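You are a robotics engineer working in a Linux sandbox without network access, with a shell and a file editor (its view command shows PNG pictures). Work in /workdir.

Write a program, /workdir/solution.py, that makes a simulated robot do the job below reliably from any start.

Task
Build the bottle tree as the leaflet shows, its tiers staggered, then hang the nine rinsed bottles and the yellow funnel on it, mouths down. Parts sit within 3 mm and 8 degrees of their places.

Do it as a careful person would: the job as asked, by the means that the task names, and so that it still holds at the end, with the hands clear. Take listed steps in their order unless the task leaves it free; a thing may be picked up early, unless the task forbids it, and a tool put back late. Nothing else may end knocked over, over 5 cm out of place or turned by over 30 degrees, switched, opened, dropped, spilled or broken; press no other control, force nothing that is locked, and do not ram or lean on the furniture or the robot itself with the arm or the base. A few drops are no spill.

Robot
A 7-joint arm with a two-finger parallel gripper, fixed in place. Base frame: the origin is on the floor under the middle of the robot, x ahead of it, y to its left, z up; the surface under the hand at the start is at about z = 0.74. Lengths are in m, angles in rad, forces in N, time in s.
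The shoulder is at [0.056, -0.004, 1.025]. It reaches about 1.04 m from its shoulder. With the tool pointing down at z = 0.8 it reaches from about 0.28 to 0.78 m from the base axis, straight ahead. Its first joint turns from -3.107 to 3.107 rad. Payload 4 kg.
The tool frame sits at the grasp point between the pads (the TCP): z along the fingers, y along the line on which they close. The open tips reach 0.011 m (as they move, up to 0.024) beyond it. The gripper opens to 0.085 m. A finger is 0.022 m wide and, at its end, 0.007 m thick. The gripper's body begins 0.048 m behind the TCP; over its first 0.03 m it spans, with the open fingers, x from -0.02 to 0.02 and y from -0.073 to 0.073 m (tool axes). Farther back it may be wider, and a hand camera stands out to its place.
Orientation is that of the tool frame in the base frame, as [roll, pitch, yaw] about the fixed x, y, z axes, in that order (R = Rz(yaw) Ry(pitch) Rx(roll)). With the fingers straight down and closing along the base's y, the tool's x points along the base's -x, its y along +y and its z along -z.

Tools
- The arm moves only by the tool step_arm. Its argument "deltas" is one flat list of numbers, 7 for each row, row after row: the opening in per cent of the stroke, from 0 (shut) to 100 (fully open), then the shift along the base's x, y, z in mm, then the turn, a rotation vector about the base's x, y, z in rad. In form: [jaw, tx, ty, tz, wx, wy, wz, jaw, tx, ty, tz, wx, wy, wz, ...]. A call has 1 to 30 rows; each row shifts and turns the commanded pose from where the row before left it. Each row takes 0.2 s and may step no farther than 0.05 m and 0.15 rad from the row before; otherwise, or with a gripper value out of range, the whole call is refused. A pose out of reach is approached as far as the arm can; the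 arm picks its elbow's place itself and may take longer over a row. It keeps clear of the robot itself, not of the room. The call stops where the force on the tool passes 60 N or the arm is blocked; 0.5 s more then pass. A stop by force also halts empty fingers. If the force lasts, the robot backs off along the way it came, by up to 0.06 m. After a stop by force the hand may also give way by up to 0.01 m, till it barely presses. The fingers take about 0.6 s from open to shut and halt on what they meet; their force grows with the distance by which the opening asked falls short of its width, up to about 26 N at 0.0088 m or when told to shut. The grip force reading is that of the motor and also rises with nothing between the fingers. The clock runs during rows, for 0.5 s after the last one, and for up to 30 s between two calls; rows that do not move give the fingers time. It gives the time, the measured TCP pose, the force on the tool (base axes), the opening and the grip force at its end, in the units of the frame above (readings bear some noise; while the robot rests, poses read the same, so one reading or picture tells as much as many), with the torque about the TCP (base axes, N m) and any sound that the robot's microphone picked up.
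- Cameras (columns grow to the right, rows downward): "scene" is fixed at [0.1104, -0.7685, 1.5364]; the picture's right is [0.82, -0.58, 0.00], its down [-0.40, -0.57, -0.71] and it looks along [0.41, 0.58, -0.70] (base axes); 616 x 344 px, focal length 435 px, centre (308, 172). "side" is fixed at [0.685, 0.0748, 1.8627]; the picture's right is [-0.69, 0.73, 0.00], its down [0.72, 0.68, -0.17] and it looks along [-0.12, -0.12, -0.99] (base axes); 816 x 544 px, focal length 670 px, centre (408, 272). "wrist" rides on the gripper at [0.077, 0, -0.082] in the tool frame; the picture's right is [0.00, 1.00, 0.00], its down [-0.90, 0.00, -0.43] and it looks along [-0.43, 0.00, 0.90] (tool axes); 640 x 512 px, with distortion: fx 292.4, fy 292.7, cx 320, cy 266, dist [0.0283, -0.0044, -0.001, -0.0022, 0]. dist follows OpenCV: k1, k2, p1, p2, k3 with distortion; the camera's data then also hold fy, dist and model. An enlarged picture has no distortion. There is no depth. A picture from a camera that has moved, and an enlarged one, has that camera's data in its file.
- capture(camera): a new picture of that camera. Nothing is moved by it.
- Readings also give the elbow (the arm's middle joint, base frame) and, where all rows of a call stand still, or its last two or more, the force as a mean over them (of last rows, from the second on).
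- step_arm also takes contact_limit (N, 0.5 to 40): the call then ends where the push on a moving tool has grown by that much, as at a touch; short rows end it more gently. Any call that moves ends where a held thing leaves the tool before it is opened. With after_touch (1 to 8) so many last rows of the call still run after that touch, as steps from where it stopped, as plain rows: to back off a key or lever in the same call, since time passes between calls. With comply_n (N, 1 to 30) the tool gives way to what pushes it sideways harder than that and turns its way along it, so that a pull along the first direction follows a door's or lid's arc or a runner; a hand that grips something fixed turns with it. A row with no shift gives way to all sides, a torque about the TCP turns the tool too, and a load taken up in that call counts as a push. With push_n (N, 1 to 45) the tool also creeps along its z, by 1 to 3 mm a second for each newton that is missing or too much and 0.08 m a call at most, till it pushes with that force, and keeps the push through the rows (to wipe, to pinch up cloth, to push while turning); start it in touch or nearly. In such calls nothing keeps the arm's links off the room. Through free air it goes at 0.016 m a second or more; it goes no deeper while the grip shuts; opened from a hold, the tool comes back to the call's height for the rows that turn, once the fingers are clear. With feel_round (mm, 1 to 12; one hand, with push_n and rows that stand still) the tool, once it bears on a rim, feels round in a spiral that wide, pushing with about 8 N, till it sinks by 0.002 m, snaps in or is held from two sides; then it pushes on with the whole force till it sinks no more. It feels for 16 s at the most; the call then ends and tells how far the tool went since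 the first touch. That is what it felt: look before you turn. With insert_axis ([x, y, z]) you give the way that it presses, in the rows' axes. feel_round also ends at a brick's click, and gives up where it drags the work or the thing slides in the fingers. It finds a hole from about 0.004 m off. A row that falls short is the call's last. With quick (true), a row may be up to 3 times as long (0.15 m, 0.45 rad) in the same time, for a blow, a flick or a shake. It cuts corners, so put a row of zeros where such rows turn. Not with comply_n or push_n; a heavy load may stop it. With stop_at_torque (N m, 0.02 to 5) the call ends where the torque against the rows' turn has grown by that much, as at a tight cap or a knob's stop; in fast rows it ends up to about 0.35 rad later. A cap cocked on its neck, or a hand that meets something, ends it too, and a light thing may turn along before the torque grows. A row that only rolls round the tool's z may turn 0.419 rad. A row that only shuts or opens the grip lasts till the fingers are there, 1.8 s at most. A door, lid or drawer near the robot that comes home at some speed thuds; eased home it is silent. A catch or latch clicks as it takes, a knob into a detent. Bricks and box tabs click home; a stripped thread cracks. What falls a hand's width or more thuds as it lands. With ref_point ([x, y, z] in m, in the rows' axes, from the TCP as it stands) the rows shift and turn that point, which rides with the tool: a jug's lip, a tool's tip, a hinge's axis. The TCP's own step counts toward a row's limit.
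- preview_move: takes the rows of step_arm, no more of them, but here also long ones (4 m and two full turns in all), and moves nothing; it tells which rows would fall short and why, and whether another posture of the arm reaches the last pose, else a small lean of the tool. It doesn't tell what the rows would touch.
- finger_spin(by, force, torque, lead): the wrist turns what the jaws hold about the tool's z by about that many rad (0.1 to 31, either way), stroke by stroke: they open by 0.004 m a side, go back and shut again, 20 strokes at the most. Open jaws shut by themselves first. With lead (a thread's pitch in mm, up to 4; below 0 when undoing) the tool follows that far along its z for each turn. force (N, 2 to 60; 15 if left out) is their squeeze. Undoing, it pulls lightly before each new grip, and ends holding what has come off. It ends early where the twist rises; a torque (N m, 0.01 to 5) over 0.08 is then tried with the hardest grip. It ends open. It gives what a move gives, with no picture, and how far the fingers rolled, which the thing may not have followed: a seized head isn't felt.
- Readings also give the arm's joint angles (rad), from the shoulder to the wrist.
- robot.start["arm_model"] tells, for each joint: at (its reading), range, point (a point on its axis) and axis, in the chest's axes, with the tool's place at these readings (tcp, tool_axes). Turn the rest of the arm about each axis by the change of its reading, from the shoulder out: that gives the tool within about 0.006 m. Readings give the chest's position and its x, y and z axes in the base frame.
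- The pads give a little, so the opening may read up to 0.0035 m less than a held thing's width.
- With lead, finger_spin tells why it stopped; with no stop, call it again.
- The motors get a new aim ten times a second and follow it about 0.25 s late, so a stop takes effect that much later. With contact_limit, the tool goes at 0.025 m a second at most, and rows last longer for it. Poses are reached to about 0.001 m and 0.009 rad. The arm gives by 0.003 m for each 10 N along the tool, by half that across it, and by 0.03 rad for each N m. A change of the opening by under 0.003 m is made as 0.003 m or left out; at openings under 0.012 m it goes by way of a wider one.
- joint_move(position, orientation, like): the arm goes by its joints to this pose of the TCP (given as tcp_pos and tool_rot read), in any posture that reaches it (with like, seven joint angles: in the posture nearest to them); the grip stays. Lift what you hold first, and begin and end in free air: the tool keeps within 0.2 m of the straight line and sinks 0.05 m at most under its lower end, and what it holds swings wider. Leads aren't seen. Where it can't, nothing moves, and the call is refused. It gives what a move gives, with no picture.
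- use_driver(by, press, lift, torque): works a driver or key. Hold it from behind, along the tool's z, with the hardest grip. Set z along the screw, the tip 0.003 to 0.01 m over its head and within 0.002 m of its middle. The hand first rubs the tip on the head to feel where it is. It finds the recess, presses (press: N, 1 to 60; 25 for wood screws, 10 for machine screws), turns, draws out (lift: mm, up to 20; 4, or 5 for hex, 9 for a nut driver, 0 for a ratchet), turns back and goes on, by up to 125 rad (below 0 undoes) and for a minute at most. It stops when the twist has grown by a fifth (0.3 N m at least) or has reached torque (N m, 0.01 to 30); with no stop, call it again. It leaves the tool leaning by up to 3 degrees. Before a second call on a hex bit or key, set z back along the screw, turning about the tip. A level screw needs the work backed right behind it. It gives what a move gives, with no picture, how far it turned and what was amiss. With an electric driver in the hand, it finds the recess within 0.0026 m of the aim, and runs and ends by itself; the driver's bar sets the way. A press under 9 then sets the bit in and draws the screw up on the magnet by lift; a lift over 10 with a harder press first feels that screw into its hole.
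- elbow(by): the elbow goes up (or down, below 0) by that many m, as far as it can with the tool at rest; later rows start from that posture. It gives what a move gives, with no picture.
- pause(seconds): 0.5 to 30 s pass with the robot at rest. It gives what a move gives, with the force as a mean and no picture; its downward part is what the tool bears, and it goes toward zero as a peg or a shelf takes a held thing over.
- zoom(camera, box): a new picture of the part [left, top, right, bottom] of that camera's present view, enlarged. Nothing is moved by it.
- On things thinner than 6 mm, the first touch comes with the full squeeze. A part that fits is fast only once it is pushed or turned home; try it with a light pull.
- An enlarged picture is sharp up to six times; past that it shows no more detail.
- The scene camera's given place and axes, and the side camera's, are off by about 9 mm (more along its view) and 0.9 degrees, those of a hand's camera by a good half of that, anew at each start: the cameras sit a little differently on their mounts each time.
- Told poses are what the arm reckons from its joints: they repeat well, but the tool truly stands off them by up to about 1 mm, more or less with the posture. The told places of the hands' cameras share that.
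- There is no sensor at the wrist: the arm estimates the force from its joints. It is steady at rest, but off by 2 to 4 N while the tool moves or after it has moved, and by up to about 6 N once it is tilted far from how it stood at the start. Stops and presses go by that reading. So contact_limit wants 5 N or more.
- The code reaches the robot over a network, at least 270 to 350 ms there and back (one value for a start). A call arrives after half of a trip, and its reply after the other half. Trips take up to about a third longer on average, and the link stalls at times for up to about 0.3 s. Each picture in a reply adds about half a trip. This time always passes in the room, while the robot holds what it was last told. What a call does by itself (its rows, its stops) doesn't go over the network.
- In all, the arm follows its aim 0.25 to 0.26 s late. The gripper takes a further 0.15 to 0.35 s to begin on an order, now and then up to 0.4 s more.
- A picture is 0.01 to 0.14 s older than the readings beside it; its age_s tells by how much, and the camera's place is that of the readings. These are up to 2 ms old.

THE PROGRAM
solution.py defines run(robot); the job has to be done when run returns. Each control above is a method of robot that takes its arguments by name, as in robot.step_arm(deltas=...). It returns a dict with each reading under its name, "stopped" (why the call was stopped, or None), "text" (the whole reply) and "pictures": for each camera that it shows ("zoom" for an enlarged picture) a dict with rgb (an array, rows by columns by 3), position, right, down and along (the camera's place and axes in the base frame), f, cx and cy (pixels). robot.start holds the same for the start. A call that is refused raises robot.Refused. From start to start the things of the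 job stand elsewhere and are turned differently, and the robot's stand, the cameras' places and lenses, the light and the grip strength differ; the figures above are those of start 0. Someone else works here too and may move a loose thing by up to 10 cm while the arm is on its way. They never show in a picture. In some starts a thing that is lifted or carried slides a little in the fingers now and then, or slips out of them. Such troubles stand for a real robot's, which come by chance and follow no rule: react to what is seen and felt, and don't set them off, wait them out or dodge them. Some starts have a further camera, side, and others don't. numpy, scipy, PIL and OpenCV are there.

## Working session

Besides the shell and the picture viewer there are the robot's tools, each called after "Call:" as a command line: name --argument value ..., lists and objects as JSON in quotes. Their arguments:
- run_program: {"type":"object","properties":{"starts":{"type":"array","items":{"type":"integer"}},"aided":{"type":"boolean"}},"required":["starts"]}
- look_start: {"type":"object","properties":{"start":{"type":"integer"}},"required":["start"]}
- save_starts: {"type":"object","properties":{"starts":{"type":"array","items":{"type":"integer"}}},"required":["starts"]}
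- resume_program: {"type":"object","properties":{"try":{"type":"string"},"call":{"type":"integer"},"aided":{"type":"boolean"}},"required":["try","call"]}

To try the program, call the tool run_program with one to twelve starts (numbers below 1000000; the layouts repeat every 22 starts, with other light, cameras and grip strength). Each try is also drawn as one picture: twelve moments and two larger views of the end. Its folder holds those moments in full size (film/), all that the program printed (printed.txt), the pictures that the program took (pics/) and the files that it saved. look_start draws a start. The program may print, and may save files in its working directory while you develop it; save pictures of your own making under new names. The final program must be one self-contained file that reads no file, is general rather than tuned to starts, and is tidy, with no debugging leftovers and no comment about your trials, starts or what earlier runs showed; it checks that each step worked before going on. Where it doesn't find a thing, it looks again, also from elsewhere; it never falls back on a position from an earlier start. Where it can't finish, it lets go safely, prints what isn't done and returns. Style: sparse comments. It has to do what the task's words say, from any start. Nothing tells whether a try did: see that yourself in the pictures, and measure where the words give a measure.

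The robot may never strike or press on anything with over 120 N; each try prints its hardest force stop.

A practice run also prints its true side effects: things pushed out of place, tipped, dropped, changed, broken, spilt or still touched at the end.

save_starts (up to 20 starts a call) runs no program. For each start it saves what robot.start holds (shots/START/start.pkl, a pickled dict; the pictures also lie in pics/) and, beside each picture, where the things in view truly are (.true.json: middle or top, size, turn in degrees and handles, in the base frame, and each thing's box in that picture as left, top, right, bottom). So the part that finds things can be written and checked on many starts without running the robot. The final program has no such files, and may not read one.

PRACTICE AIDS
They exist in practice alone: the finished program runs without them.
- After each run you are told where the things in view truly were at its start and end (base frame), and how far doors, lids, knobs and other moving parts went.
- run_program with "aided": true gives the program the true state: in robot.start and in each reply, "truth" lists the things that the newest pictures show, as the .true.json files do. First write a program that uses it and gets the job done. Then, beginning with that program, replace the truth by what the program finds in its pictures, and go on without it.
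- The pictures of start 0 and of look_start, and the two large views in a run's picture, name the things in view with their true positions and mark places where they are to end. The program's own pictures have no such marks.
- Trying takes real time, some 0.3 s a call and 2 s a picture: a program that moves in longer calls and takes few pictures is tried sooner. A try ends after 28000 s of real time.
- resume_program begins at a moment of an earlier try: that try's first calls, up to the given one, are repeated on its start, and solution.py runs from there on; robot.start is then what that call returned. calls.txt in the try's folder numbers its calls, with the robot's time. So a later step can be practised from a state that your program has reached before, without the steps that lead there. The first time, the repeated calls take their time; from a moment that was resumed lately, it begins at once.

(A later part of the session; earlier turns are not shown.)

```bash
cd /workdir && cat src/20_vision.py
```

```text
# ---------------------------------------------------------------- seeing

def channels(rgb, cooler=1.0):
    r, g, b = np.moveaxis(cv2.GaussianBlur(rgb, (0, 0), 0.8).astype(np.float32) + 4, -1, 0)
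    return r / cooler, g, b * cooler


def blueness(rgb):
    """The blue table cloth's ratio of blue to red, which tells the camera's colour cast."""
    r, g, b = channels(rgb)
    return float(np.percentile(b / r * (g > 50), 88))


class View:
    """A picture without distortion, with its camera's pose corrected by the mount's error."""

    def __init__(self, picture, mount=np.zeros(6), hand=None, cloth=None):
        self.rgb, self.f = picture["rgb"], picture["f"]
        self.middle = np.array([picture["cx"], picture["cy"]])
        self.told = frame(picture["position"], picture["along"], picture["right"])
        self.hand = np.zeros((0, 4)) if hand is None else hand
        self.cloth = cloth or blueness(self.rgb)
        self.tone = cv2.GaussianBlur(20 * np.sqrt(self.rgb.astype(np.float32) + 10), (0, 0), 1.0)
        self.correct(mount)

    def correct(self, mount):
        T = self.told @ pose(mount[:3], mount[3:])
        self.eye, self.R = T[:3, 3], T[:3, :3]

    def pixel(self, X):
        Y = (X - self.eye) @ self.R
        return Y[..., :2] / np.maximum(Y[..., 2:], 1e-3) * self.f + self.middle

    def on_level(self, uv, z):
        d = np.concatenate([(uv - self.middle) / self.f, np.ones(np.shape(uv)[:-1] + (1,))], -1) @ self.R.T
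        return self.eye + d * (z - self.eye[2]) / np.minimum(d[..., 2:], -1e-3)

    def scale(self, point):
        """Pixels to a metre at this point."""
        return self.f / max((point - self.eye) @ self.R[:, 2], 0.02)

    def frames(self, uv):
        return (uv > 3).all(-1) & (uv < np.array(self.rgb.shape[1::-1]) - 4).all(-1)

    def shows(self, X):
        ok, ray = self.frames(self.pixel(X)), X - self.eye
        far, ray = norm(ray), unit(ray)
        for sphere in self.hand:
            c = sphere[:3] - self.eye
            s = ray @ c
            ok &= ~((s > 0) & (s < far + 0.004) & (c @ c - s * s < sphere[3] ** 2))
        return ok

    @cached_property
    def colours(self):
        r, g, b = channels(self.rgb, np.sqrt(1.42 / self.cloth))
        red = (r > 1.5 * g) & (r > 1.5 * b) & (g < 1.7 * b)
        yellow = ~red & (g > 1.6 * b) & (r > 1.9 * b)
        blue = (b > 1.11 * r) & (g > 25)
        return {"red": red, "yellow": yellow, "blue": blue, "pale": ~(red | yellow | blue) & (g > 55)}

    @cached_property
    def steps(self):
        """Steps in colour as vectors of twice their direction's angle, of length 1 where they are strong."""
        gy, gx = np.gradient(self.tone, axis=(0, 1))
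        xx, yy, xy = (gx * gx).sum(-1), (gy * gy).sum(-1), (gx * gy).sum(-1)
        return np.dstack([yy - xx, -2 * xy]) / (xx + yy + 10)[..., None]

    @cached_property
    def glints(self):
        """The same for thin bright lines, which outline a clear bottle."""
        grey = cv2.GaussianBlur(self.tone.mean(-1), (0, 0), 0.6)
        xx, yy, xy = (cv2.Sobel(grey, -1, *order, ksize=3) / 4 for order in ((2, 0), (0, 2), (1, 1)))
        d = np.dstack([xx - yy, 2 * xy])
        strength = np.clip(norm(d) / 2 - (xx + yy) / 2, 0, norm(d))
        return (unit(d) * (strength / np.hypot(strength, 1.0))[..., None]).astype(np.float32)


def overhead(views, middle, reach, cell=0.0006):
    """Pictures taken from one point, joined into one that looks straight down."""
    eye, n = views[0].eye, int(reach / cell)
    picture = {"rgb": np.zeros((2 * n, 2 * n, 3), np.uint8), "position": eye, "along": -UP, "right": level(0),
               "f": (eye[2] - middle[2]) / cell, "cx": n + (eye[0] - middle[0]) / cell, "cy": n - (eye[1] - middle[1]) / cell}
    X = View(picture).on_level(np.mgrid[:2 * n, :2 * n].T, middle[2])
    for view in views:
        uv = view.pixel(X)
        inside = view.frames(uv)
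        picture["rgb"][inside] = sample(view.rgb, uv[inside])
    return View(picture, hand=views[0].hand, cloth=views[0].cloth)


def sample(image, uv):
    flat = uv.reshape(-1, 2).astype(np.float32)
    rows = np.resize(flat, (len(flat) // 1024 + 1, 1024, 2))
    out = cv2.remap(image, rows, None, cv2.INTER_LINEAR, borderMode=cv2.BORDER_REPLICATE)
    return out.reshape((-1,) + image.shape[2:])[:len(flat)].reshape(uv.shape[:-1] + image.shape[2:])


def disc(radius):
    return cv2.getStructuringElement(cv2.MORPH_ELLIPSE, (2 * int(radius) + 1,) * 2)


def opened(mask, radius):
    return cv2.morphologyEx(mask.astype(np.uint8), cv2.MORPH_OPEN, disc(radius)) > 0


def grown(mask, radius):
    return cv2.dilate(mask.astype(np.uint8), disc(radius)) > 0


def edges(model, eye, step=0.0015):
    """Points on the creases and outlines of a model, with their tangents."""
    points, tangents = [], []
    for T, z0, z1, r0, r1, form in model:
        lines = []
        if form == HEX:
            A, B = ring(z0, r0, HEX), ring(z1, r1, HEX)
            lines = [*zip(A, np.roll(A, 1, 0)), *zip(B, np.roll(B, 1, 0)), *zip(A, B)]
        elif z1 > z0:
            e = (eye - T[:3, 3]) @ T[:3, :3]
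            k = (r0 + (r1 - r0) * (e[2] - z0) / (z1 - z0)) / (norm(e[:2]) + 1e-9)
            for u in [level(heading(e) + s * np.arccos(k)) for s in (1, -1) if abs(k) < 1]:
                lines.append((r0 * u + z0 * UP, r1 * u + z1 * UP))
        for z, r in {(z0, r0), (z1, r1)} if form == ROUND else ():
            C = ring(z, r, n=int(np.clip(6.28 * r / step, 8, 160)))
            points.append(apply(T, C))
            tangents.append(np.cross(UP, C) / r @ T[:3, :3].T)
        for a, b in lines:
            n = max(1, int(norm(b - a) / step))
            points.append(apply(T, a + (b - a) * np.arange(1, n + 1)[:, None] / (n + 1)))
            tangents.append(np.tile(T[:3, :3] @ unit(b - a), (n, 1)))
    return np.vstack(points), np.vstack(tangents)


def hidden(model, X, eye):
    d, flats = unit(eye - X), ring(0, 1, n=6)[:3]
    s = np.r_[0.0007, 0.0014, np.arange(0.002, 0.02, 0.001), np.arange(0.02, 0.2, 0.0025)]
    out = np.zeros(len(X), bool)
    for T, z0, z1, r0, r1, form in model:
        if z1 > z0 and form != CLEAR:
            o, e = (X - T[:3, 3]) @ T[:3, :3], d @ T[:3, :3]
            near = norm(np.cross(UP * (z0 + z1) / 2 - o, e)) < np.hypot(1.16 * max(r0, r1), (z1 - z0) / 2)
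            k = np.flatnonzero(near & ~out)
            Y = o[k, None] + s[:, None] * e[k, None]
            rho, z = np.abs(Y @ flats.T).max(-1) if form == HEX else norm(Y[..., :2]), Y[..., 2]
            inside = (z > z0 - 1e-5) & (z < z1 + 1e-5) & (rho < r0 + (r1 - r0) * (z - z0) / (z1 - z0) - 1.5e-4)
            out[k] = inside.any(1)
    return out


def visible_edges(view, model, blockers=(), step=0.0015):
    X, tangent = edges(model, view.eye, step)
    ok = view.shows(X)
    ok[ok] = ~hidden([*model, *blockers], X[ok], view.eye)
    return X[ok], tangent[ok]


def painted(view, clouds):
    """The pixels within the outlines of these sets of points."""
    out = np.zeros(view.rgb.shape[:2], np.uint8)
    for X in clouds:
        if ((X - view.eye) @ view.R[:, 2]).min() > 0.005:
            uv = np.round(np.clip(view.pixel(X), -4000, 4000) * 8).astype(np.int32)
            cv2.fillConvexPoly(out, cv2.convexHull(uv), 1, shift=3)
    return out > 0


def silhouette(view, model):
    return painted(view, corners(model))


def behind_hand(view):
    return painted(view, [apply(frame(s[:3], s[:3] - view.eye, view.R[:, 0]), ring(0, 1.08 * s[3])) for s in view.hand])


def nearest_edges(image, uv, n, reach):
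    """How far along each normal the best step in colour lies, and its strength."""
    s = np.arange(-reach - 1, reach + 2.0)
    line, t = uv[:, None] + s[:, None] * n[:, None], n[:, None, ::-1] * [1, -1]
    profile = sum(sample(image, line + k * t) for k in (-3, -1.5, 0, 1.5, 3)) / 5
    g = norm(np.gradient(profile.reshape(len(uv), len(s), -1), axis=1))
    peak = (g[:, 1:-1] >= g[:, :-2]) & (g[:, 1:-1] >= g[:, 2:])
    i, k = np.arange(len(uv)), (np.sqrt(g[:, 1:-1]) * peak * np.exp(-0.7 * (s[1:-1] / reach) ** 2)).argmax(1) + 1
    a, b, c = g[i, k - 1], g[i, k], g[i, k + 1]
    return s[k] + np.clip(0.5 * (a - c) / np.minimum(a - 2 * b + c, -1e-6), -1, 1), b * peak[i, k - 1]


def refine(views, model, T, spread, reaches, axes=np.eye(3), height=0.0, blockers=(), mount=None, images=None):
    """Fits a model's pose to the edges in the views.

    spread tells how far it may shift along and turn about the axes, reaches how far (mm) edges are
    sought in each round. A given mount is fitted too, in place. Also gives the share of edges that fit.
    """
    spread = np.r_[spread, np.repeat([0.006, 0.01], 3) * (mount is not None)] + 1e-7
    moved, share = np.r_[np.zeros(6), np.zeros(6) if mount is None else mount], 0.0
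    for reach in reaches:
        pivot, J, offsets, weights, widths = T[:3, 3] + height * T[:3, 2], [], [], [], []
        for view, image in zip(views, images or [v.tone for v in views]):
            X, tangent = visible_edges(view, placed(model, T), blockers)
            if len(X) < 12:
                continue
            uv = view.pixel(X)
            n = unit(view.pixel(X + 1e-4 * tangent) - uv)[:, ::-1] * [1, -1]
            pixels = max(2, int(round(reach * 1e-3 * view.scale(X.mean(0)))))
            offset, strength = nearest_edges(image, uv, n, pixels)
            Y = (X - view.eye) @ view.R
            g = view.f / Y[:, 2:] * np.column_stack([n, -(n * Y[:, :2]).sum(1) / Y[:, 2]])
            G = g @ view.R.T
            J.append(np.hstack([G @ axes, np.cross(X - pivot, G) @ axes, -g, -np.cross(Y, g)]))
            offsets.append(offset)
            weights.append(np.clip((strength - 1) / 4, 0, 1))
            widths.append(np.full(len(X), max(0.7, pixels / 4)))
        if not J:
            return T, 0.0
        J, offsets, weights, widths = map(np.concatenate, (J, offsets, weights, widths))
        step = np.zeros(12)
        for _ in range(6):
            w = 0.1 * weights / (widths ** 2 + (J @ step - offsets) ** 2)
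            step = np.linalg.solve(J.T @ (J * w[:, None]) + np.diag(spread ** -2), J.T @ (w * offsets) - moved / spread ** 2)
        moved += step
        T = shifted(about(pivot, axes @ step[3:6]) @ T, axes @ step[:3])
        if mount is not None:
            mount[:] = moved[6:]
            for view in views:
                view.correct(mount)
        share = ((weights > 0.25) & (np.abs(J @ step - offsets) < 1.5)).mean()
    return T, share


def seek(view, field, model, T, pivot, shifts, turns, blur, blockers=()):
    """Tries a model at all these shifts and turns; gives the pose whose edges line up best, and how well."""
    X, tangent = visible_edges(view, placed(model, T), blockers, 0.002)
    if len(X) < 12:
        return T, 0.0
    field, best = cv2.GaussianBlur(field, (0, 0), max(0.5, blur * view.scale(pivot))), (T, -1.0)
    for w in turns:
        move = about(pivot, w)
        Y = apply(move, X)
        t = unit(view.pixel(Y + 1e-4 * tangent @ move[:3, :3].T) - view.pixel(Y))
        wanted = np.column_stack([t[:, 0] ** 2 - t[:, 1] ** 2, 2 * t[:, 0] * t[:, 1]])
        scores = (sample(field, view.pixel(Y + shifts[:, None])) * wanted).sum(-1).mean(-1)
        if scores.max() > best[1]:
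            best = shifted(move @ T, shifts[scores.argmax()]), scores.max()
    return best


def lattice(reach, step, *directions):
    """All sums of steps along these directions, up to the reach."""
    n = round(reach / step)
    return np.array(list(product(range(-n, n + 1), repeat=len(directions)))) * step @ np.array(directions)


def both(first, second):
    return (first + second[:, None]).reshape(-1, 3)


def filled(view, part, blockers=()):
    """The share of a part's outline that is filled with its colour."""
    body = silhouette(view, part.model) & ~behind_hand(view) & ~silhouette(view, blockers)
    return view.colours[COLOUR[part.kind]][body].mean() if body.any() else 0.0


def fit_standing(view, part, reach, blockers=()):
    """The pose of a part that may have shifted and turned a little on its support, and how well it fits."""
    model = MODEL[part.kind]
    turns = lattice(0.15 * (part.kind != "funnel" or part.T[2, 2] < 0.9), 0.05, UP)
    T, _ = seek(view, view.steps, model, part.T, part.middle, lattice(reach, 0.001, *FLAT), turns, 0.0007, blockers)
    T, share = refine([view], model, T, [0.003, 0.003, 0, 0, 0, turns.max() / 2], [2, 1.5, 1, 1], blockers=blockers)
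    return T, share * filled(view, Part(part.kind, T), blockers)


def fit_lying(view, bottle, along, aside):
    """The same for a bottle that lies on its side."""
    model, ahead = MODEL["bottle"], bottle.T[:3, 2]
    across, ray = unit(np.cross(UP, ahead)), unit(bottle.middle - view.eye)
    shifts = both(lattice(along, 0.001, ahead), lattice(aside, 0.001, across))
    T, _ = seek(view, view.glints, model, bottle.T, bottle.middle, shifts, lattice(10 * aside, 0.02, UP), 0.0006)
    shifts = both(lattice(0.0012, 0.0004, ahead, across), lattice(0.004, 0.002, ray))
    T, score = seek(view, view.glints, model, T, Part("bottle", T).middle, shifts, lattice(0.015, 0.0075, UP), 0.0003)
    return shifted(T, ray * (bottle.T[2, 3] - T[2, 3]) / ray[2]), score


def fit_held(view, part, tool):
    """The same for a part that may have slid between the fingers."""
    model, axes = MODEL[part.kind], tool[:3, :3]
    x, y, z = axes.T
    shifts = both(lattice(0.012, 0.001, x, z), lattice(0.0016, 0.0008, y))
    T, _ = seek(view, view.steps, model, part.T, part.middle, shifts, lattice(0.15, 0.03, y), 0.0005)
    if part.kind != "bottle":
        return refine([view], model, T, [0.003, 0.001, 0.003, 0.01, 0.05, 0.01], [1.5, 1, 1], axes, MIDDLE[part.kind])
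    # A clear bottle's distance is hard to see: a slide counts only if it fits clearly better than none.
    guesses = [(part.T, 1), (T, 1.17), *((about(part.middle, a * y) @ part.T, 1.06) for a in (-0.06, 0.06))]
    shifts = both(lattice(0.003, 0.0005, part.T[:3, 2]), lattice(0.0015, 0.0003, y))
    turns = lattice(0.02, 0.01, np.cross(y, part.T[:3, 2]))
    fits = [(seek(view, view.steps, model, T, part.middle, shifts, turns, 0.0002), handicap) for T, handicap in guesses]
    return max(fits, key=lambda f: f[0][1] / f[1])[0]


def fit_built(view, part, tree, blockers=()):
    """The same for a part of the tree, which the rest of the tree helps to place."""
    model, here = shape(tree), np.eye(4)
    aside, _ = seek(view, view.steps, model, here, part.middle, lattice(0.005, 0.001, *view.R.T[:2]), [0 * UP], 0.0005, blockers)
    fits = [refine([view], model, T, [0.001, 0.001, 0.0005, 0, 0, 0], [2, 1, 1], blockers=blockers) for T in (here, aside)]
    move, whole = fits[int(fits[1][1] > fits[0][1] + 0.1)]
    T, share = refine([view], MODEL[part.kind], move @ part.T, [0.001, 0.001, 0.0003, 0, 0, 0.015], [2, 1, 1],
                      blockers=[*blockers, *shape(p for p in tree if p is not part)])
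    return T if share > 0.5 else move @ part.T, max(share, whole)


def fit_hung(view, bottle, peg, blockers):
    """The same for a bottle on a peg."""
    model, (x, y, z) = MODEL["bottle"], peg[:3, :3].T
    shifts, turns = lattice(0.012, 0.001, z) + 0.009 * z, lattice(0.075, 0.015, x, y)
    T, _ = seek(view, view.steps, model, bottle.T, bottle.T[:3, 3], shifts, turns, 0.0006, blockers)
    return seek(view, view.steps, model, T, T[:3, 3], lattice(0.0015, 0.0005, x, y, z), lattice(0.01, 0.01, x, y), 0.0004, blockers)


def colour_mask(view, colour, known):
    """The pixels of a colour that neither the hand nor the known parts account for."""
    taken = silhouette(view, shape(p for p in known if COLOUR.get(p.kind) == colour))
    margin = 0.005 * view.scale(view.on_level(view.middle, TABLE)) + 1
    return view.colours[colour] & ~behind_hand(view) & ~grown(taken, min(margin, 12))


def patches(view, plan, known):
    """Colour and place of what may be parts that are not known yet."""
    X = view.on_level(np.mgrid[:view.rgb.shape[1], :view.rgb.shape[0]].T, TABLE + 0.015)
    free, scale = plan.covers(X) & ~behind_leaflet(view, plan.leaflet), view.f / (view.eye[2] - TABLE)
    found = []
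    for colour in ("red", "yellow", "pale"):
        mask = colour_mask(view, colour, known) & free
        if colour == "pale":
            mask &= ~grown(opened(view.colours[colour], 0.04 * scale), 0.012 * scale)
        for _ in range(6):
            _, thick, _, at = cv2.minMaxLoc(cv2.distanceTransform(np.pad(mask, 1).astype(np.uint8), cv2.DIST_L2, 5)[1:-1, 1:-1])
            near = view.on_level(np.array(at, float), TABLE + 0.025) - 0.025 * UP
            if thick < 0.011 * view.scale(near):
                break
            mask &= cv2.circle(np.ones(mask.shape, np.uint8), at, int(2 * thick), 0, -1) > 0
            found.append((colour, near))
    return found


def match(view, mask, part, reach):
    """Slides a part over the table till its silhouette best covers a mask; gives its pose and the score."""
    body, scale = silhouette(view, part.model), view.scale(part.middle)
    if body.sum() < 20:
        return part.T, 0.0
    rim = grown(body, max(2, 0.005 * scale)) & ~body
    x, y, w, h = cv2.boundingRect(rim.astype(np.uint8))
    template = (body / body.sum() - 0.6 * rim / max(1, rim.sum()))[y:y + h, x:x + w]
    m = int(reach * scale)
    area = np.pad(mask, m)[y:y + h + 2 * m, x:x + w + 2 * m].astype(np.float32)
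    _, score, _, at = cv2.minMaxLoc(cv2.matchTemplate(area, template.astype(np.float32), cv2.TM_CCORR))
    return shifted(part.T, view.on_level(view.pixel(part.middle) + at - m, part.middle[2]) - part.middle), score


def identify(view, colour, near, known):
    """The part, upright or not, that best explains a patch of colour, and how well it does."""
    mask, best = colour_mask(view, colour, known), (None, 0.0)
    for upright in (True, False):
        for kind in [k for k in COLOUR if COLOUR[k] == colour and k != "dish"]:
            yaws = np.arange(0, SYMMETRY[kind], 8) if upright else np.arange(0, 360, 10)
            for rest in [tipped(kind, angle) for angle in ((0,) if upright else LYING[kind])]:
                tries = [match(view, mask, Part(kind, shifted(S @ rest, near)), 0.035) for S in spins(yaws)]
                for T, _ in sorted(tries, key=lambda t: -t[1])[:4]:
                    T, share = refine([view], MODEL[kind], T, [0.01, 0.01, 0, 0, 0, 0.2], [4, 3, 2, 1], height=MIDDLE[kind])
                    score = share * match(view, mask, Part(kind, T), 0)[1]
                    if score > best[1]:
                        best = Part(kind, T), score
        if best[1] > 0.5:
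            break
    return best


def lying_bottles(view, middle, reach):
    """The bottles that lie round a point in a view from overhead, with how clearly each is seen."""
    n, found = int(reach * 1000), []
    field = cv2.GaussianBlur(view.glints, (0, 0), 0.0004 * view.scale(middle))
    grid = np.mgrid[-n:n, -n:n].T / 1000
    for a in np.arange(0, 180, 3) * DEG:
        X = middle + grid @ np.array([level(a), level(a + 90 * DEG)])
        f = sample(field, view.pixel(X))

        def lines(turn, box, play):
            along = f @ level(-2 * (a + turn * DEG))[:2].astype(np.float32)
            return cv2.dilate(cv2.blur(np.maximum(2 * along - norm(f), 0), box), np.ones(play[::-1], np.uint8))

        side, neck, base = lines(0, (70, 1), (1, 3)), lines(90, (15, 19), (3, 1)), lines(90, (3, 27), (11, 1))
        shoulder = {1: lines(40, (7, 7), (3, 3)), -1: lines(-40, (7, 7), (3, 3))}
        for way in (1, -1):
            pieces = [(side, 12, 19), (side, 12, -19), (neck, -45, 0), (base, 53, 0),
                      (shoulder[way], -32, 15), (shoulder[-way], -32, -15)]
            score = np.abs(np.prod([np.roll(image, (-y, -way * s), (0, 1)) for image, s, y in pieces], 0)) ** (1 / 6)
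            peaks = (score > 0.06) & (score == cv2.dilate(score, np.ones((21, 21), np.uint8)))
            found += [(value, x, way * level(a)) for value, x in zip(score[peaks], X[peaks])]
    tried, kept = [], []
    for value, x, axis in sorted(found, key=lambda f: -f[0]):
        if len(tried) < 30 and all(norm(x - p.middle) > 0.008 or axis @ p.T[:3, 2] < 0.9 for p, _ in tried):
            T, score = fit_lying(view, Part("bottle", frame(x - MIDDLE["bottle"] * axis, axis, UP)), 0.004, 0.004)
            tried.append((Part("bottle", T), np.sqrt(value * max(0, score))))
    for part, score in sorted(tried, key=lambda f: -f[1]):
        if not any(overlap(part, other) for other, _ in kept):
            kept.append((part, score))
    return kept


def overlap(a, b):
    return (cdist(a.beads[:, :3], b.beads[:, :3]) - a.beads[:, 3:] - b.beads[:, 3]).min() < -0.004


def behind_leaflet(view, leaflet):
    corners = lattice(1, 1, *np.diag(LEAFLET / 2 + 0.01))
    return painted(view, [] if leaflet is None else [apply(leaflet, corners)])


class Plan:
    """Colours of the table top as seen from above, put together from several views."""
    CELL, CORNER = 0.0025, np.array([-0.3, -1.1])

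    def __init__(self, views, z, leaflet=None):
        self.leaflet = leaflet
        self.X = np.insert(np.moveaxis(np.mgrid[:620, :880], 0, -1) * self.CELL + self.CORNER, 2, z, -1)
        steepest = np.zeros(self.X.shape[:2])
        self.masks = {name: steepest > 0 for name in views[0].colours}
        for view in views:
            uv = view.pixel(self.X)
            free = np.pad(~(behind_hand(view) | behind_leaflet(view, leaflet))[2:-2, 2:-2], 2).astype(np.float32)
            steep = unit(view.eye - self.X)[..., 2] * (sample(free, uv) > 0.99)
            better = steep > steepest
            steepest[better] = steep[better]
            for name, mask in view.colours.items():
                self.masks[name][better] = sample(mask.astype(np.float32), uv)[better] > 0.5
        labels, _ = ndimage.label(opened(self.masks["blue"], 2))
        sizes = np.bincount(labels.ravel()) * self.CELL ** 2
        cloth = cv2.findNonZero(((sizes[labels] > 0.02) & (labels > 0)).astype(np.uint8))
        if cloth is None:
            raise Trouble("the table is not to be seen")
        self.top = cv2.fillConvexPoly(np.zeros(labels.shape, np.uint8), cv2.convexHull(cloth), 1) > 0

    def covers(self, X):
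        cell = np.clip((X[..., :2] - self.CORNER) / self.CELL, 0, np.array(self.top.shape) - 1).astype(int)
        return self.top[cell[..., 0], cell[..., 1]]

    def largest(self, colour, thinnest, least):
        """The middle of the largest patch of a colour on the table, or None."""
        labels, n = ndimage.label(opened(self.masks[colour] & self.top, thinnest / 2 / self.CELL))
        sizes = np.bincount(labels.ravel())[1:] * self.CELL ** 2
        return self.X[labels == sizes.argmax() + 1].mean(0) if n and sizes.max() > least ** 2 else None

    def find_leaflet(self, dish):
        """The leaflet's pose from its foot: the nearest long pale edge behind the dish."""
        pale = opened(ndimage.binary_fill_holes(self.masks["pale"]), 4)
        P = self.X[pale & grown(self.masks["blue"], 2)] - dish
        best = None
        for a in heading(dish) + np.arange(-50, 50, 0.5) * DEG:
            depth, across = P @ level(a), P @ level(a + 90 * DEG)
            counts = np.histogram(depth[np.abs(across) < 0.35], np.arange(0.12, 0.37, 0.004))[0]
            counts = counts[1:] + counts[:-1]
            k = np.argmax(counts * np.linspace(1, 0.5, len(counts)))
            if best is None or counts[k] * (1 - 0.5 * k / len(counts)) > best[0]:
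                at = 0.124 + 0.004 * k
                best = counts[k] * (1 - 0.5 * k / len(counts)), a, at, across[(np.abs(depth - at) < 0.005) & (np.abs(across) < 0.45)]
        _, a, depth, across = best
        if len(across) < 120:
            return None
        starts = np.arange(-0.45, 0.05, 0.005)[:, None]
        inside = ((across > starts) & (across < starts + LEAFLET[1])).sum(1)
        middle = starts[inside >= inside.max() - 2].mean() + LEAFLET[1] / 2
        return leaflet_pose(np.r_[dish[:2], self.X[0, 0, 2]] + depth * level(a) + middle * level(a + 90 * DEG), level(a))
```

```bash
cd /workdir && cat src/30_arm.py src/40_plan.py
```

```text
# ---------------------------------------------------------------- moving

CAMERA = frame([0.077, 0, -0.082], [-0.4306, 0, 0.9026], [0, 1, 0])


def tool_pose(reading):
    return pose(reading["tcp_pos"], Rotation.from_euler("xyz", reading["tool_rot"]).as_rotvec())


def aimed(target, distance, ray, side, ahead=15 * DEG):
    """The tool pose whose camera sees the target along the ray, ahead of the fingers."""
    T = frame([0, 0, 0], ray, side) @ pose(w=[0, 25.5 * DEG - ahead, 0])
    return shifted(T, target - distance * unit(ray) - T[:3, :3] @ CAMERA[:3, 3])


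class Arm:
    def __init__(self, robot):
        self.robot, self.joints = robot, Joints(robot.start)
        self.lens = robot.start["pictures"]["wrist"]
        self.mount, self.cloth, self.jaw = np.zeros(6), None, 100.0
        self.load = np.zeros((0, 4))
        self.random = np.random.default_rng(0)
        self.note(robot.start)
        self.aim = self.T

    def note(self, reading):
        self.T, self.q = tool_pose(reading), np.array(reading["joint angles"])
        self.width, self.force = reading["width"], np.array(reading["ft_force"])
        self.stopped, self.text = reading["stopped"], reading["text"]

    def run(self, path, **options):
        """Sends the tool through these poses, one a row. False if it was stopped or fell short."""
        for k in range(0, len(path), 30):
            poses = np.array([self.aim, *path[k:k + 30]])
            d, w = gap(poses[:-1], poses[1:])
            rows = np.column_stack([np.full(len(d), self.jaw), 1000 * d, w])
            self.note(self.robot.step_arm(deltas=rows.ravel().tolist(), **options))
            if self.stopped or not self.is_at(poses[-1], 0.006):
                say("SHORT", *gap(self.T, poses[-1]), self.q, self.force, self.text.splitlines()[-1][:200] if not self.stopped else "")
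                self.aim = self.T
                return False
            self.aim = poses[-1]
        return True

    def is_at(self, goal, within):
        d, w = gap(self.T, goal)
        return norm(d) < within and norm(w) < 7.5 * within

    def line(self, goal, step=0.02, **options):
        return self.run(between(self.aim, goal, step), **options)

    def set_jaw(self, width):
        self.jaw = float(np.clip(width / 0.085 * 100, 0, 100))
        self.run([self.aim] * 2)

    def snap(self, target=None, radius=None):
        """A picture from the hand: all of its view, or the part round a target."""
        h, w = self.lens["rgb"].shape[:2]
        box = [0, 0, w, h]
        if target is not None:
            Y = apply(inv(self.T @ CAMERA @ pose(self.mount[:3], self.mount[3:])), target[None])[0]
            k = self.lens["f"] / max(Y[2], 0.03)
            half = np.array([w / h, 1]) * np.clip(radius * k * norm(Y) / max(Y[2], 0.03), h / 12, h / 2)
            at = np.clip(Y[:2] * k + [self.lens["cx"], self.lens["cy"]], half, [w, h] - half)
            box = [int(v) for v in (*(at - half), *(at + half))]
        picture = self.robot.zoom(camera="wrist", box=box)["pictures"]["zoom"]
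        hand = hand_beads(self.width)
        return View(picture, self.mount, carried(self.T, hand[hand[:, 2] > -0.09]), self.cloth)

    def clearance(self, room, T, q, width=None, load=None):
        hand = hand_beads(max(self.width, self.jaw * 0.00085) if width is None else width)
        hand = np.vstack([hand, self.load if load is None else load])
        return np.minimum(room.clearance(carried(T, hand)), room.clearance(self.joints.beads(q)) - 0.015)

    def follow(self, path):
        """The postures in which the arm would pass these poses, or None."""
        q, out = self.q, []
        for T in path:
            q, error = self.joints.track(q, T)
            if error > 0.002 or self.joints.slack(q) < min(0.03, self.joints.slack(self.q) - 0.02):
                return None
            out.append(q)
        return np.array(out)

    def route(self, corners):
        """Postures along straight joint moves, a row apart, slower at both ends."""
        Q = np.vstack([np.linspace(a, b, 24, endpoint=False) for a, b in zip(corners, corners[1:])] + [corners[-1]])
        T = self.joints.forward(Q)[0]
        d, w = gap(T[:-1], T[1:])
        rows = np.max([norm(d) / 0.04, norm(w) / 0.12, np.abs(np.diff(Q, axis=0)).max(1) / 0.14], 0)
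        rows = np.r_[0, np.cumsum(rows + 1e-6)]
        pace = np.ones(int(rows[-1]) + 3)
        pace[[1, -2]], pace[[0, -1]] = 0.75, 0.35
        at = np.cumsum(pace) / pace.sum() * rows[-1]
        return np.column_stack([np.interp(at, rows, column) for column in Q.T])

    def travel(self, goal, room):
        """Goes to a pose through free air: by rows if the arm can follow them, else by its joints."""
        for attempt in range(3):
            end, slack = self.joints.solve(goal[None])
            if slack[0] < 0:
                raise Trouble("a pose is out of reach")
            Q = self.find_route(end[0], room)
            path = self.joints.forward(Q)[0]
            path[-1] = goal
            path = np.vstack([between(a, b, 0.048, 0.145) for a, b in zip([self.aim, *path], path)])
            postures = None if attempt else self.follow(path)
            if postures is None or np.abs(postures[-1] - end[0]).max() > 0.8 \
                    or room.clearance(self.joints.beads(postures)).min() < 0.015:
                self.by_joints(Q)
                path = between(self.aim, goal, 0.02)
            if self.run(path) and not self.is_at(goal, 0.002):
                self.run([goal])
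            if self.stopped:
                raise Trouble(self.stopped)
            if self.is_at(goal, 0.003):
                return
            say("RESYNC", *gap(self.T, goal))
        raise Trouble("the arm did not get there")

    def by_joints(self, Q):
        for q in Q[::-1][::8][::-1]:
            T = self.joints.forward(q)[0]
            try:
                self.note(self.robot.joint_move(position=T[:3, 3].tolist(), like=q.tolist(),
                                                orientation=Rotation.from_matrix(T[:3, :3]).as_euler("xyz").tolist()))
            except self.robot.Refused:
                continue
            self.aim = self.T if self.stopped else T
            if self.stopped:
                raise Trouble(self.stopped)

    def find_route(self, end, room, margin=0.035):
        ends = np.array([self.q, end])
        T_ends = self.joints.forward(ends)[0]
        tight = self.clearance(room, T_ends, ends) - 0.004
        best = None
        for k in range(90):
            corners = [self.q, end]
            if k:
                lift = 0.04 * min(k, 6) * (np.ones(2) if k <= 6 else self.random.uniform(0, 1.2, 2))
                sway = (k > 6) * self.random.normal(0, 0.05, (2, 3)) * [1, 1, 0]
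                back = (k > 6) * self.random.uniform(0, 0.1, (2, 1)) * T_ends[:, :3, 2]
                inward = unit(T_ends[:, :3, 3] * [1, 1, 0]) * lift[:, None] * (0.25 if k <= 6 else self.random.uniform(0, 0.8))
                via = self.joints.track(ends, shifted(T_ends, lift[:, None] * UP + sway - back - inward), 6)[0]
                via = np.clip(via, self.joints.low + 0.1, self.joints.high - 0.1)
                via[:, 3] = np.maximum(via[:, 3], 0.3)
                corners = [self.q, *via[[[0, 1], [0], [1]][0 if k <= 6 else k % 3]], end]
            Q = self.route(corners)
            T = self.joints.forward(Q)[0]
            away = norm(T[:, None, :3, 3] - T_ends[:, :3, 3])
            need = np.minimum(margin, (tight + 0.15 * away).min(1))
            lack = max(0, (need - self.clearance(room, T, Q)).max())
            cost = len(Q) + 3000 * lack + 20 * (lack > 0)
            if best is None or cost < best[0]:
                best = cost, lack, Q
            if best[1] == 0 and (k <= 6 or k > 25):
                break
        if best[1] > 0.6 * margin:
            raise Trouble("there is no clear way")
        return best[2]


# ---------------------------------------------------------------- planning

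def grips(kind):
    """Ways to hold a part: the tool's poses in its frame, and how little each is liked."""
    width, out, costs = GRIP_WIDTH[kind], [], []
    if kind == "bottle":
        for roll, tilt, along in product((0, -10, 10, -20, 20), (55, 65, 80, 95), (0.064, 0.074, 0.086)):
            T = pose(UP * along, UP * roll * DEG) @ pose(w=[0, (180 + tilt) * DEG, 0]) @ pose(w=UP * np.pi)
            out.append(backed(T, tip_reach(width) - 0.009 + 0.00015 * abs(roll)))
            blind = tilt + 1250 * along > 185
            costs.append(((tilt - 55) / 35) ** 2 + abs(along - 0.074) * 4 + abs(roll) / 50 + blind)
        return np.array(out), np.array(costs)
    for yaw in np.arange(0, 360, 30):
        for tilt in (0, -15, 15, -30, 30, -45, 45, -60, 60, -75, 75):
            side = 0.011 if tilt >= 0 else -0.011
            corner = pose([side * (1 - abs(tilt) / 45), 0, GRIP_HEIGHT[kind]], [0, (180 + tilt) * DEG, 0])
            out.append(pose(w=UP * (yaw + 90) * DEG) @ corner @ pose([side, 0, -tip_reach(width)]))
            over_corners = kind != "funnel" and yaw % 60 > 0
            costs.append(abs(tilt) / 120 + 2.5 * over_corners + (abs(tilt) > 60))
    return np.array(out), np.array(costs)
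```

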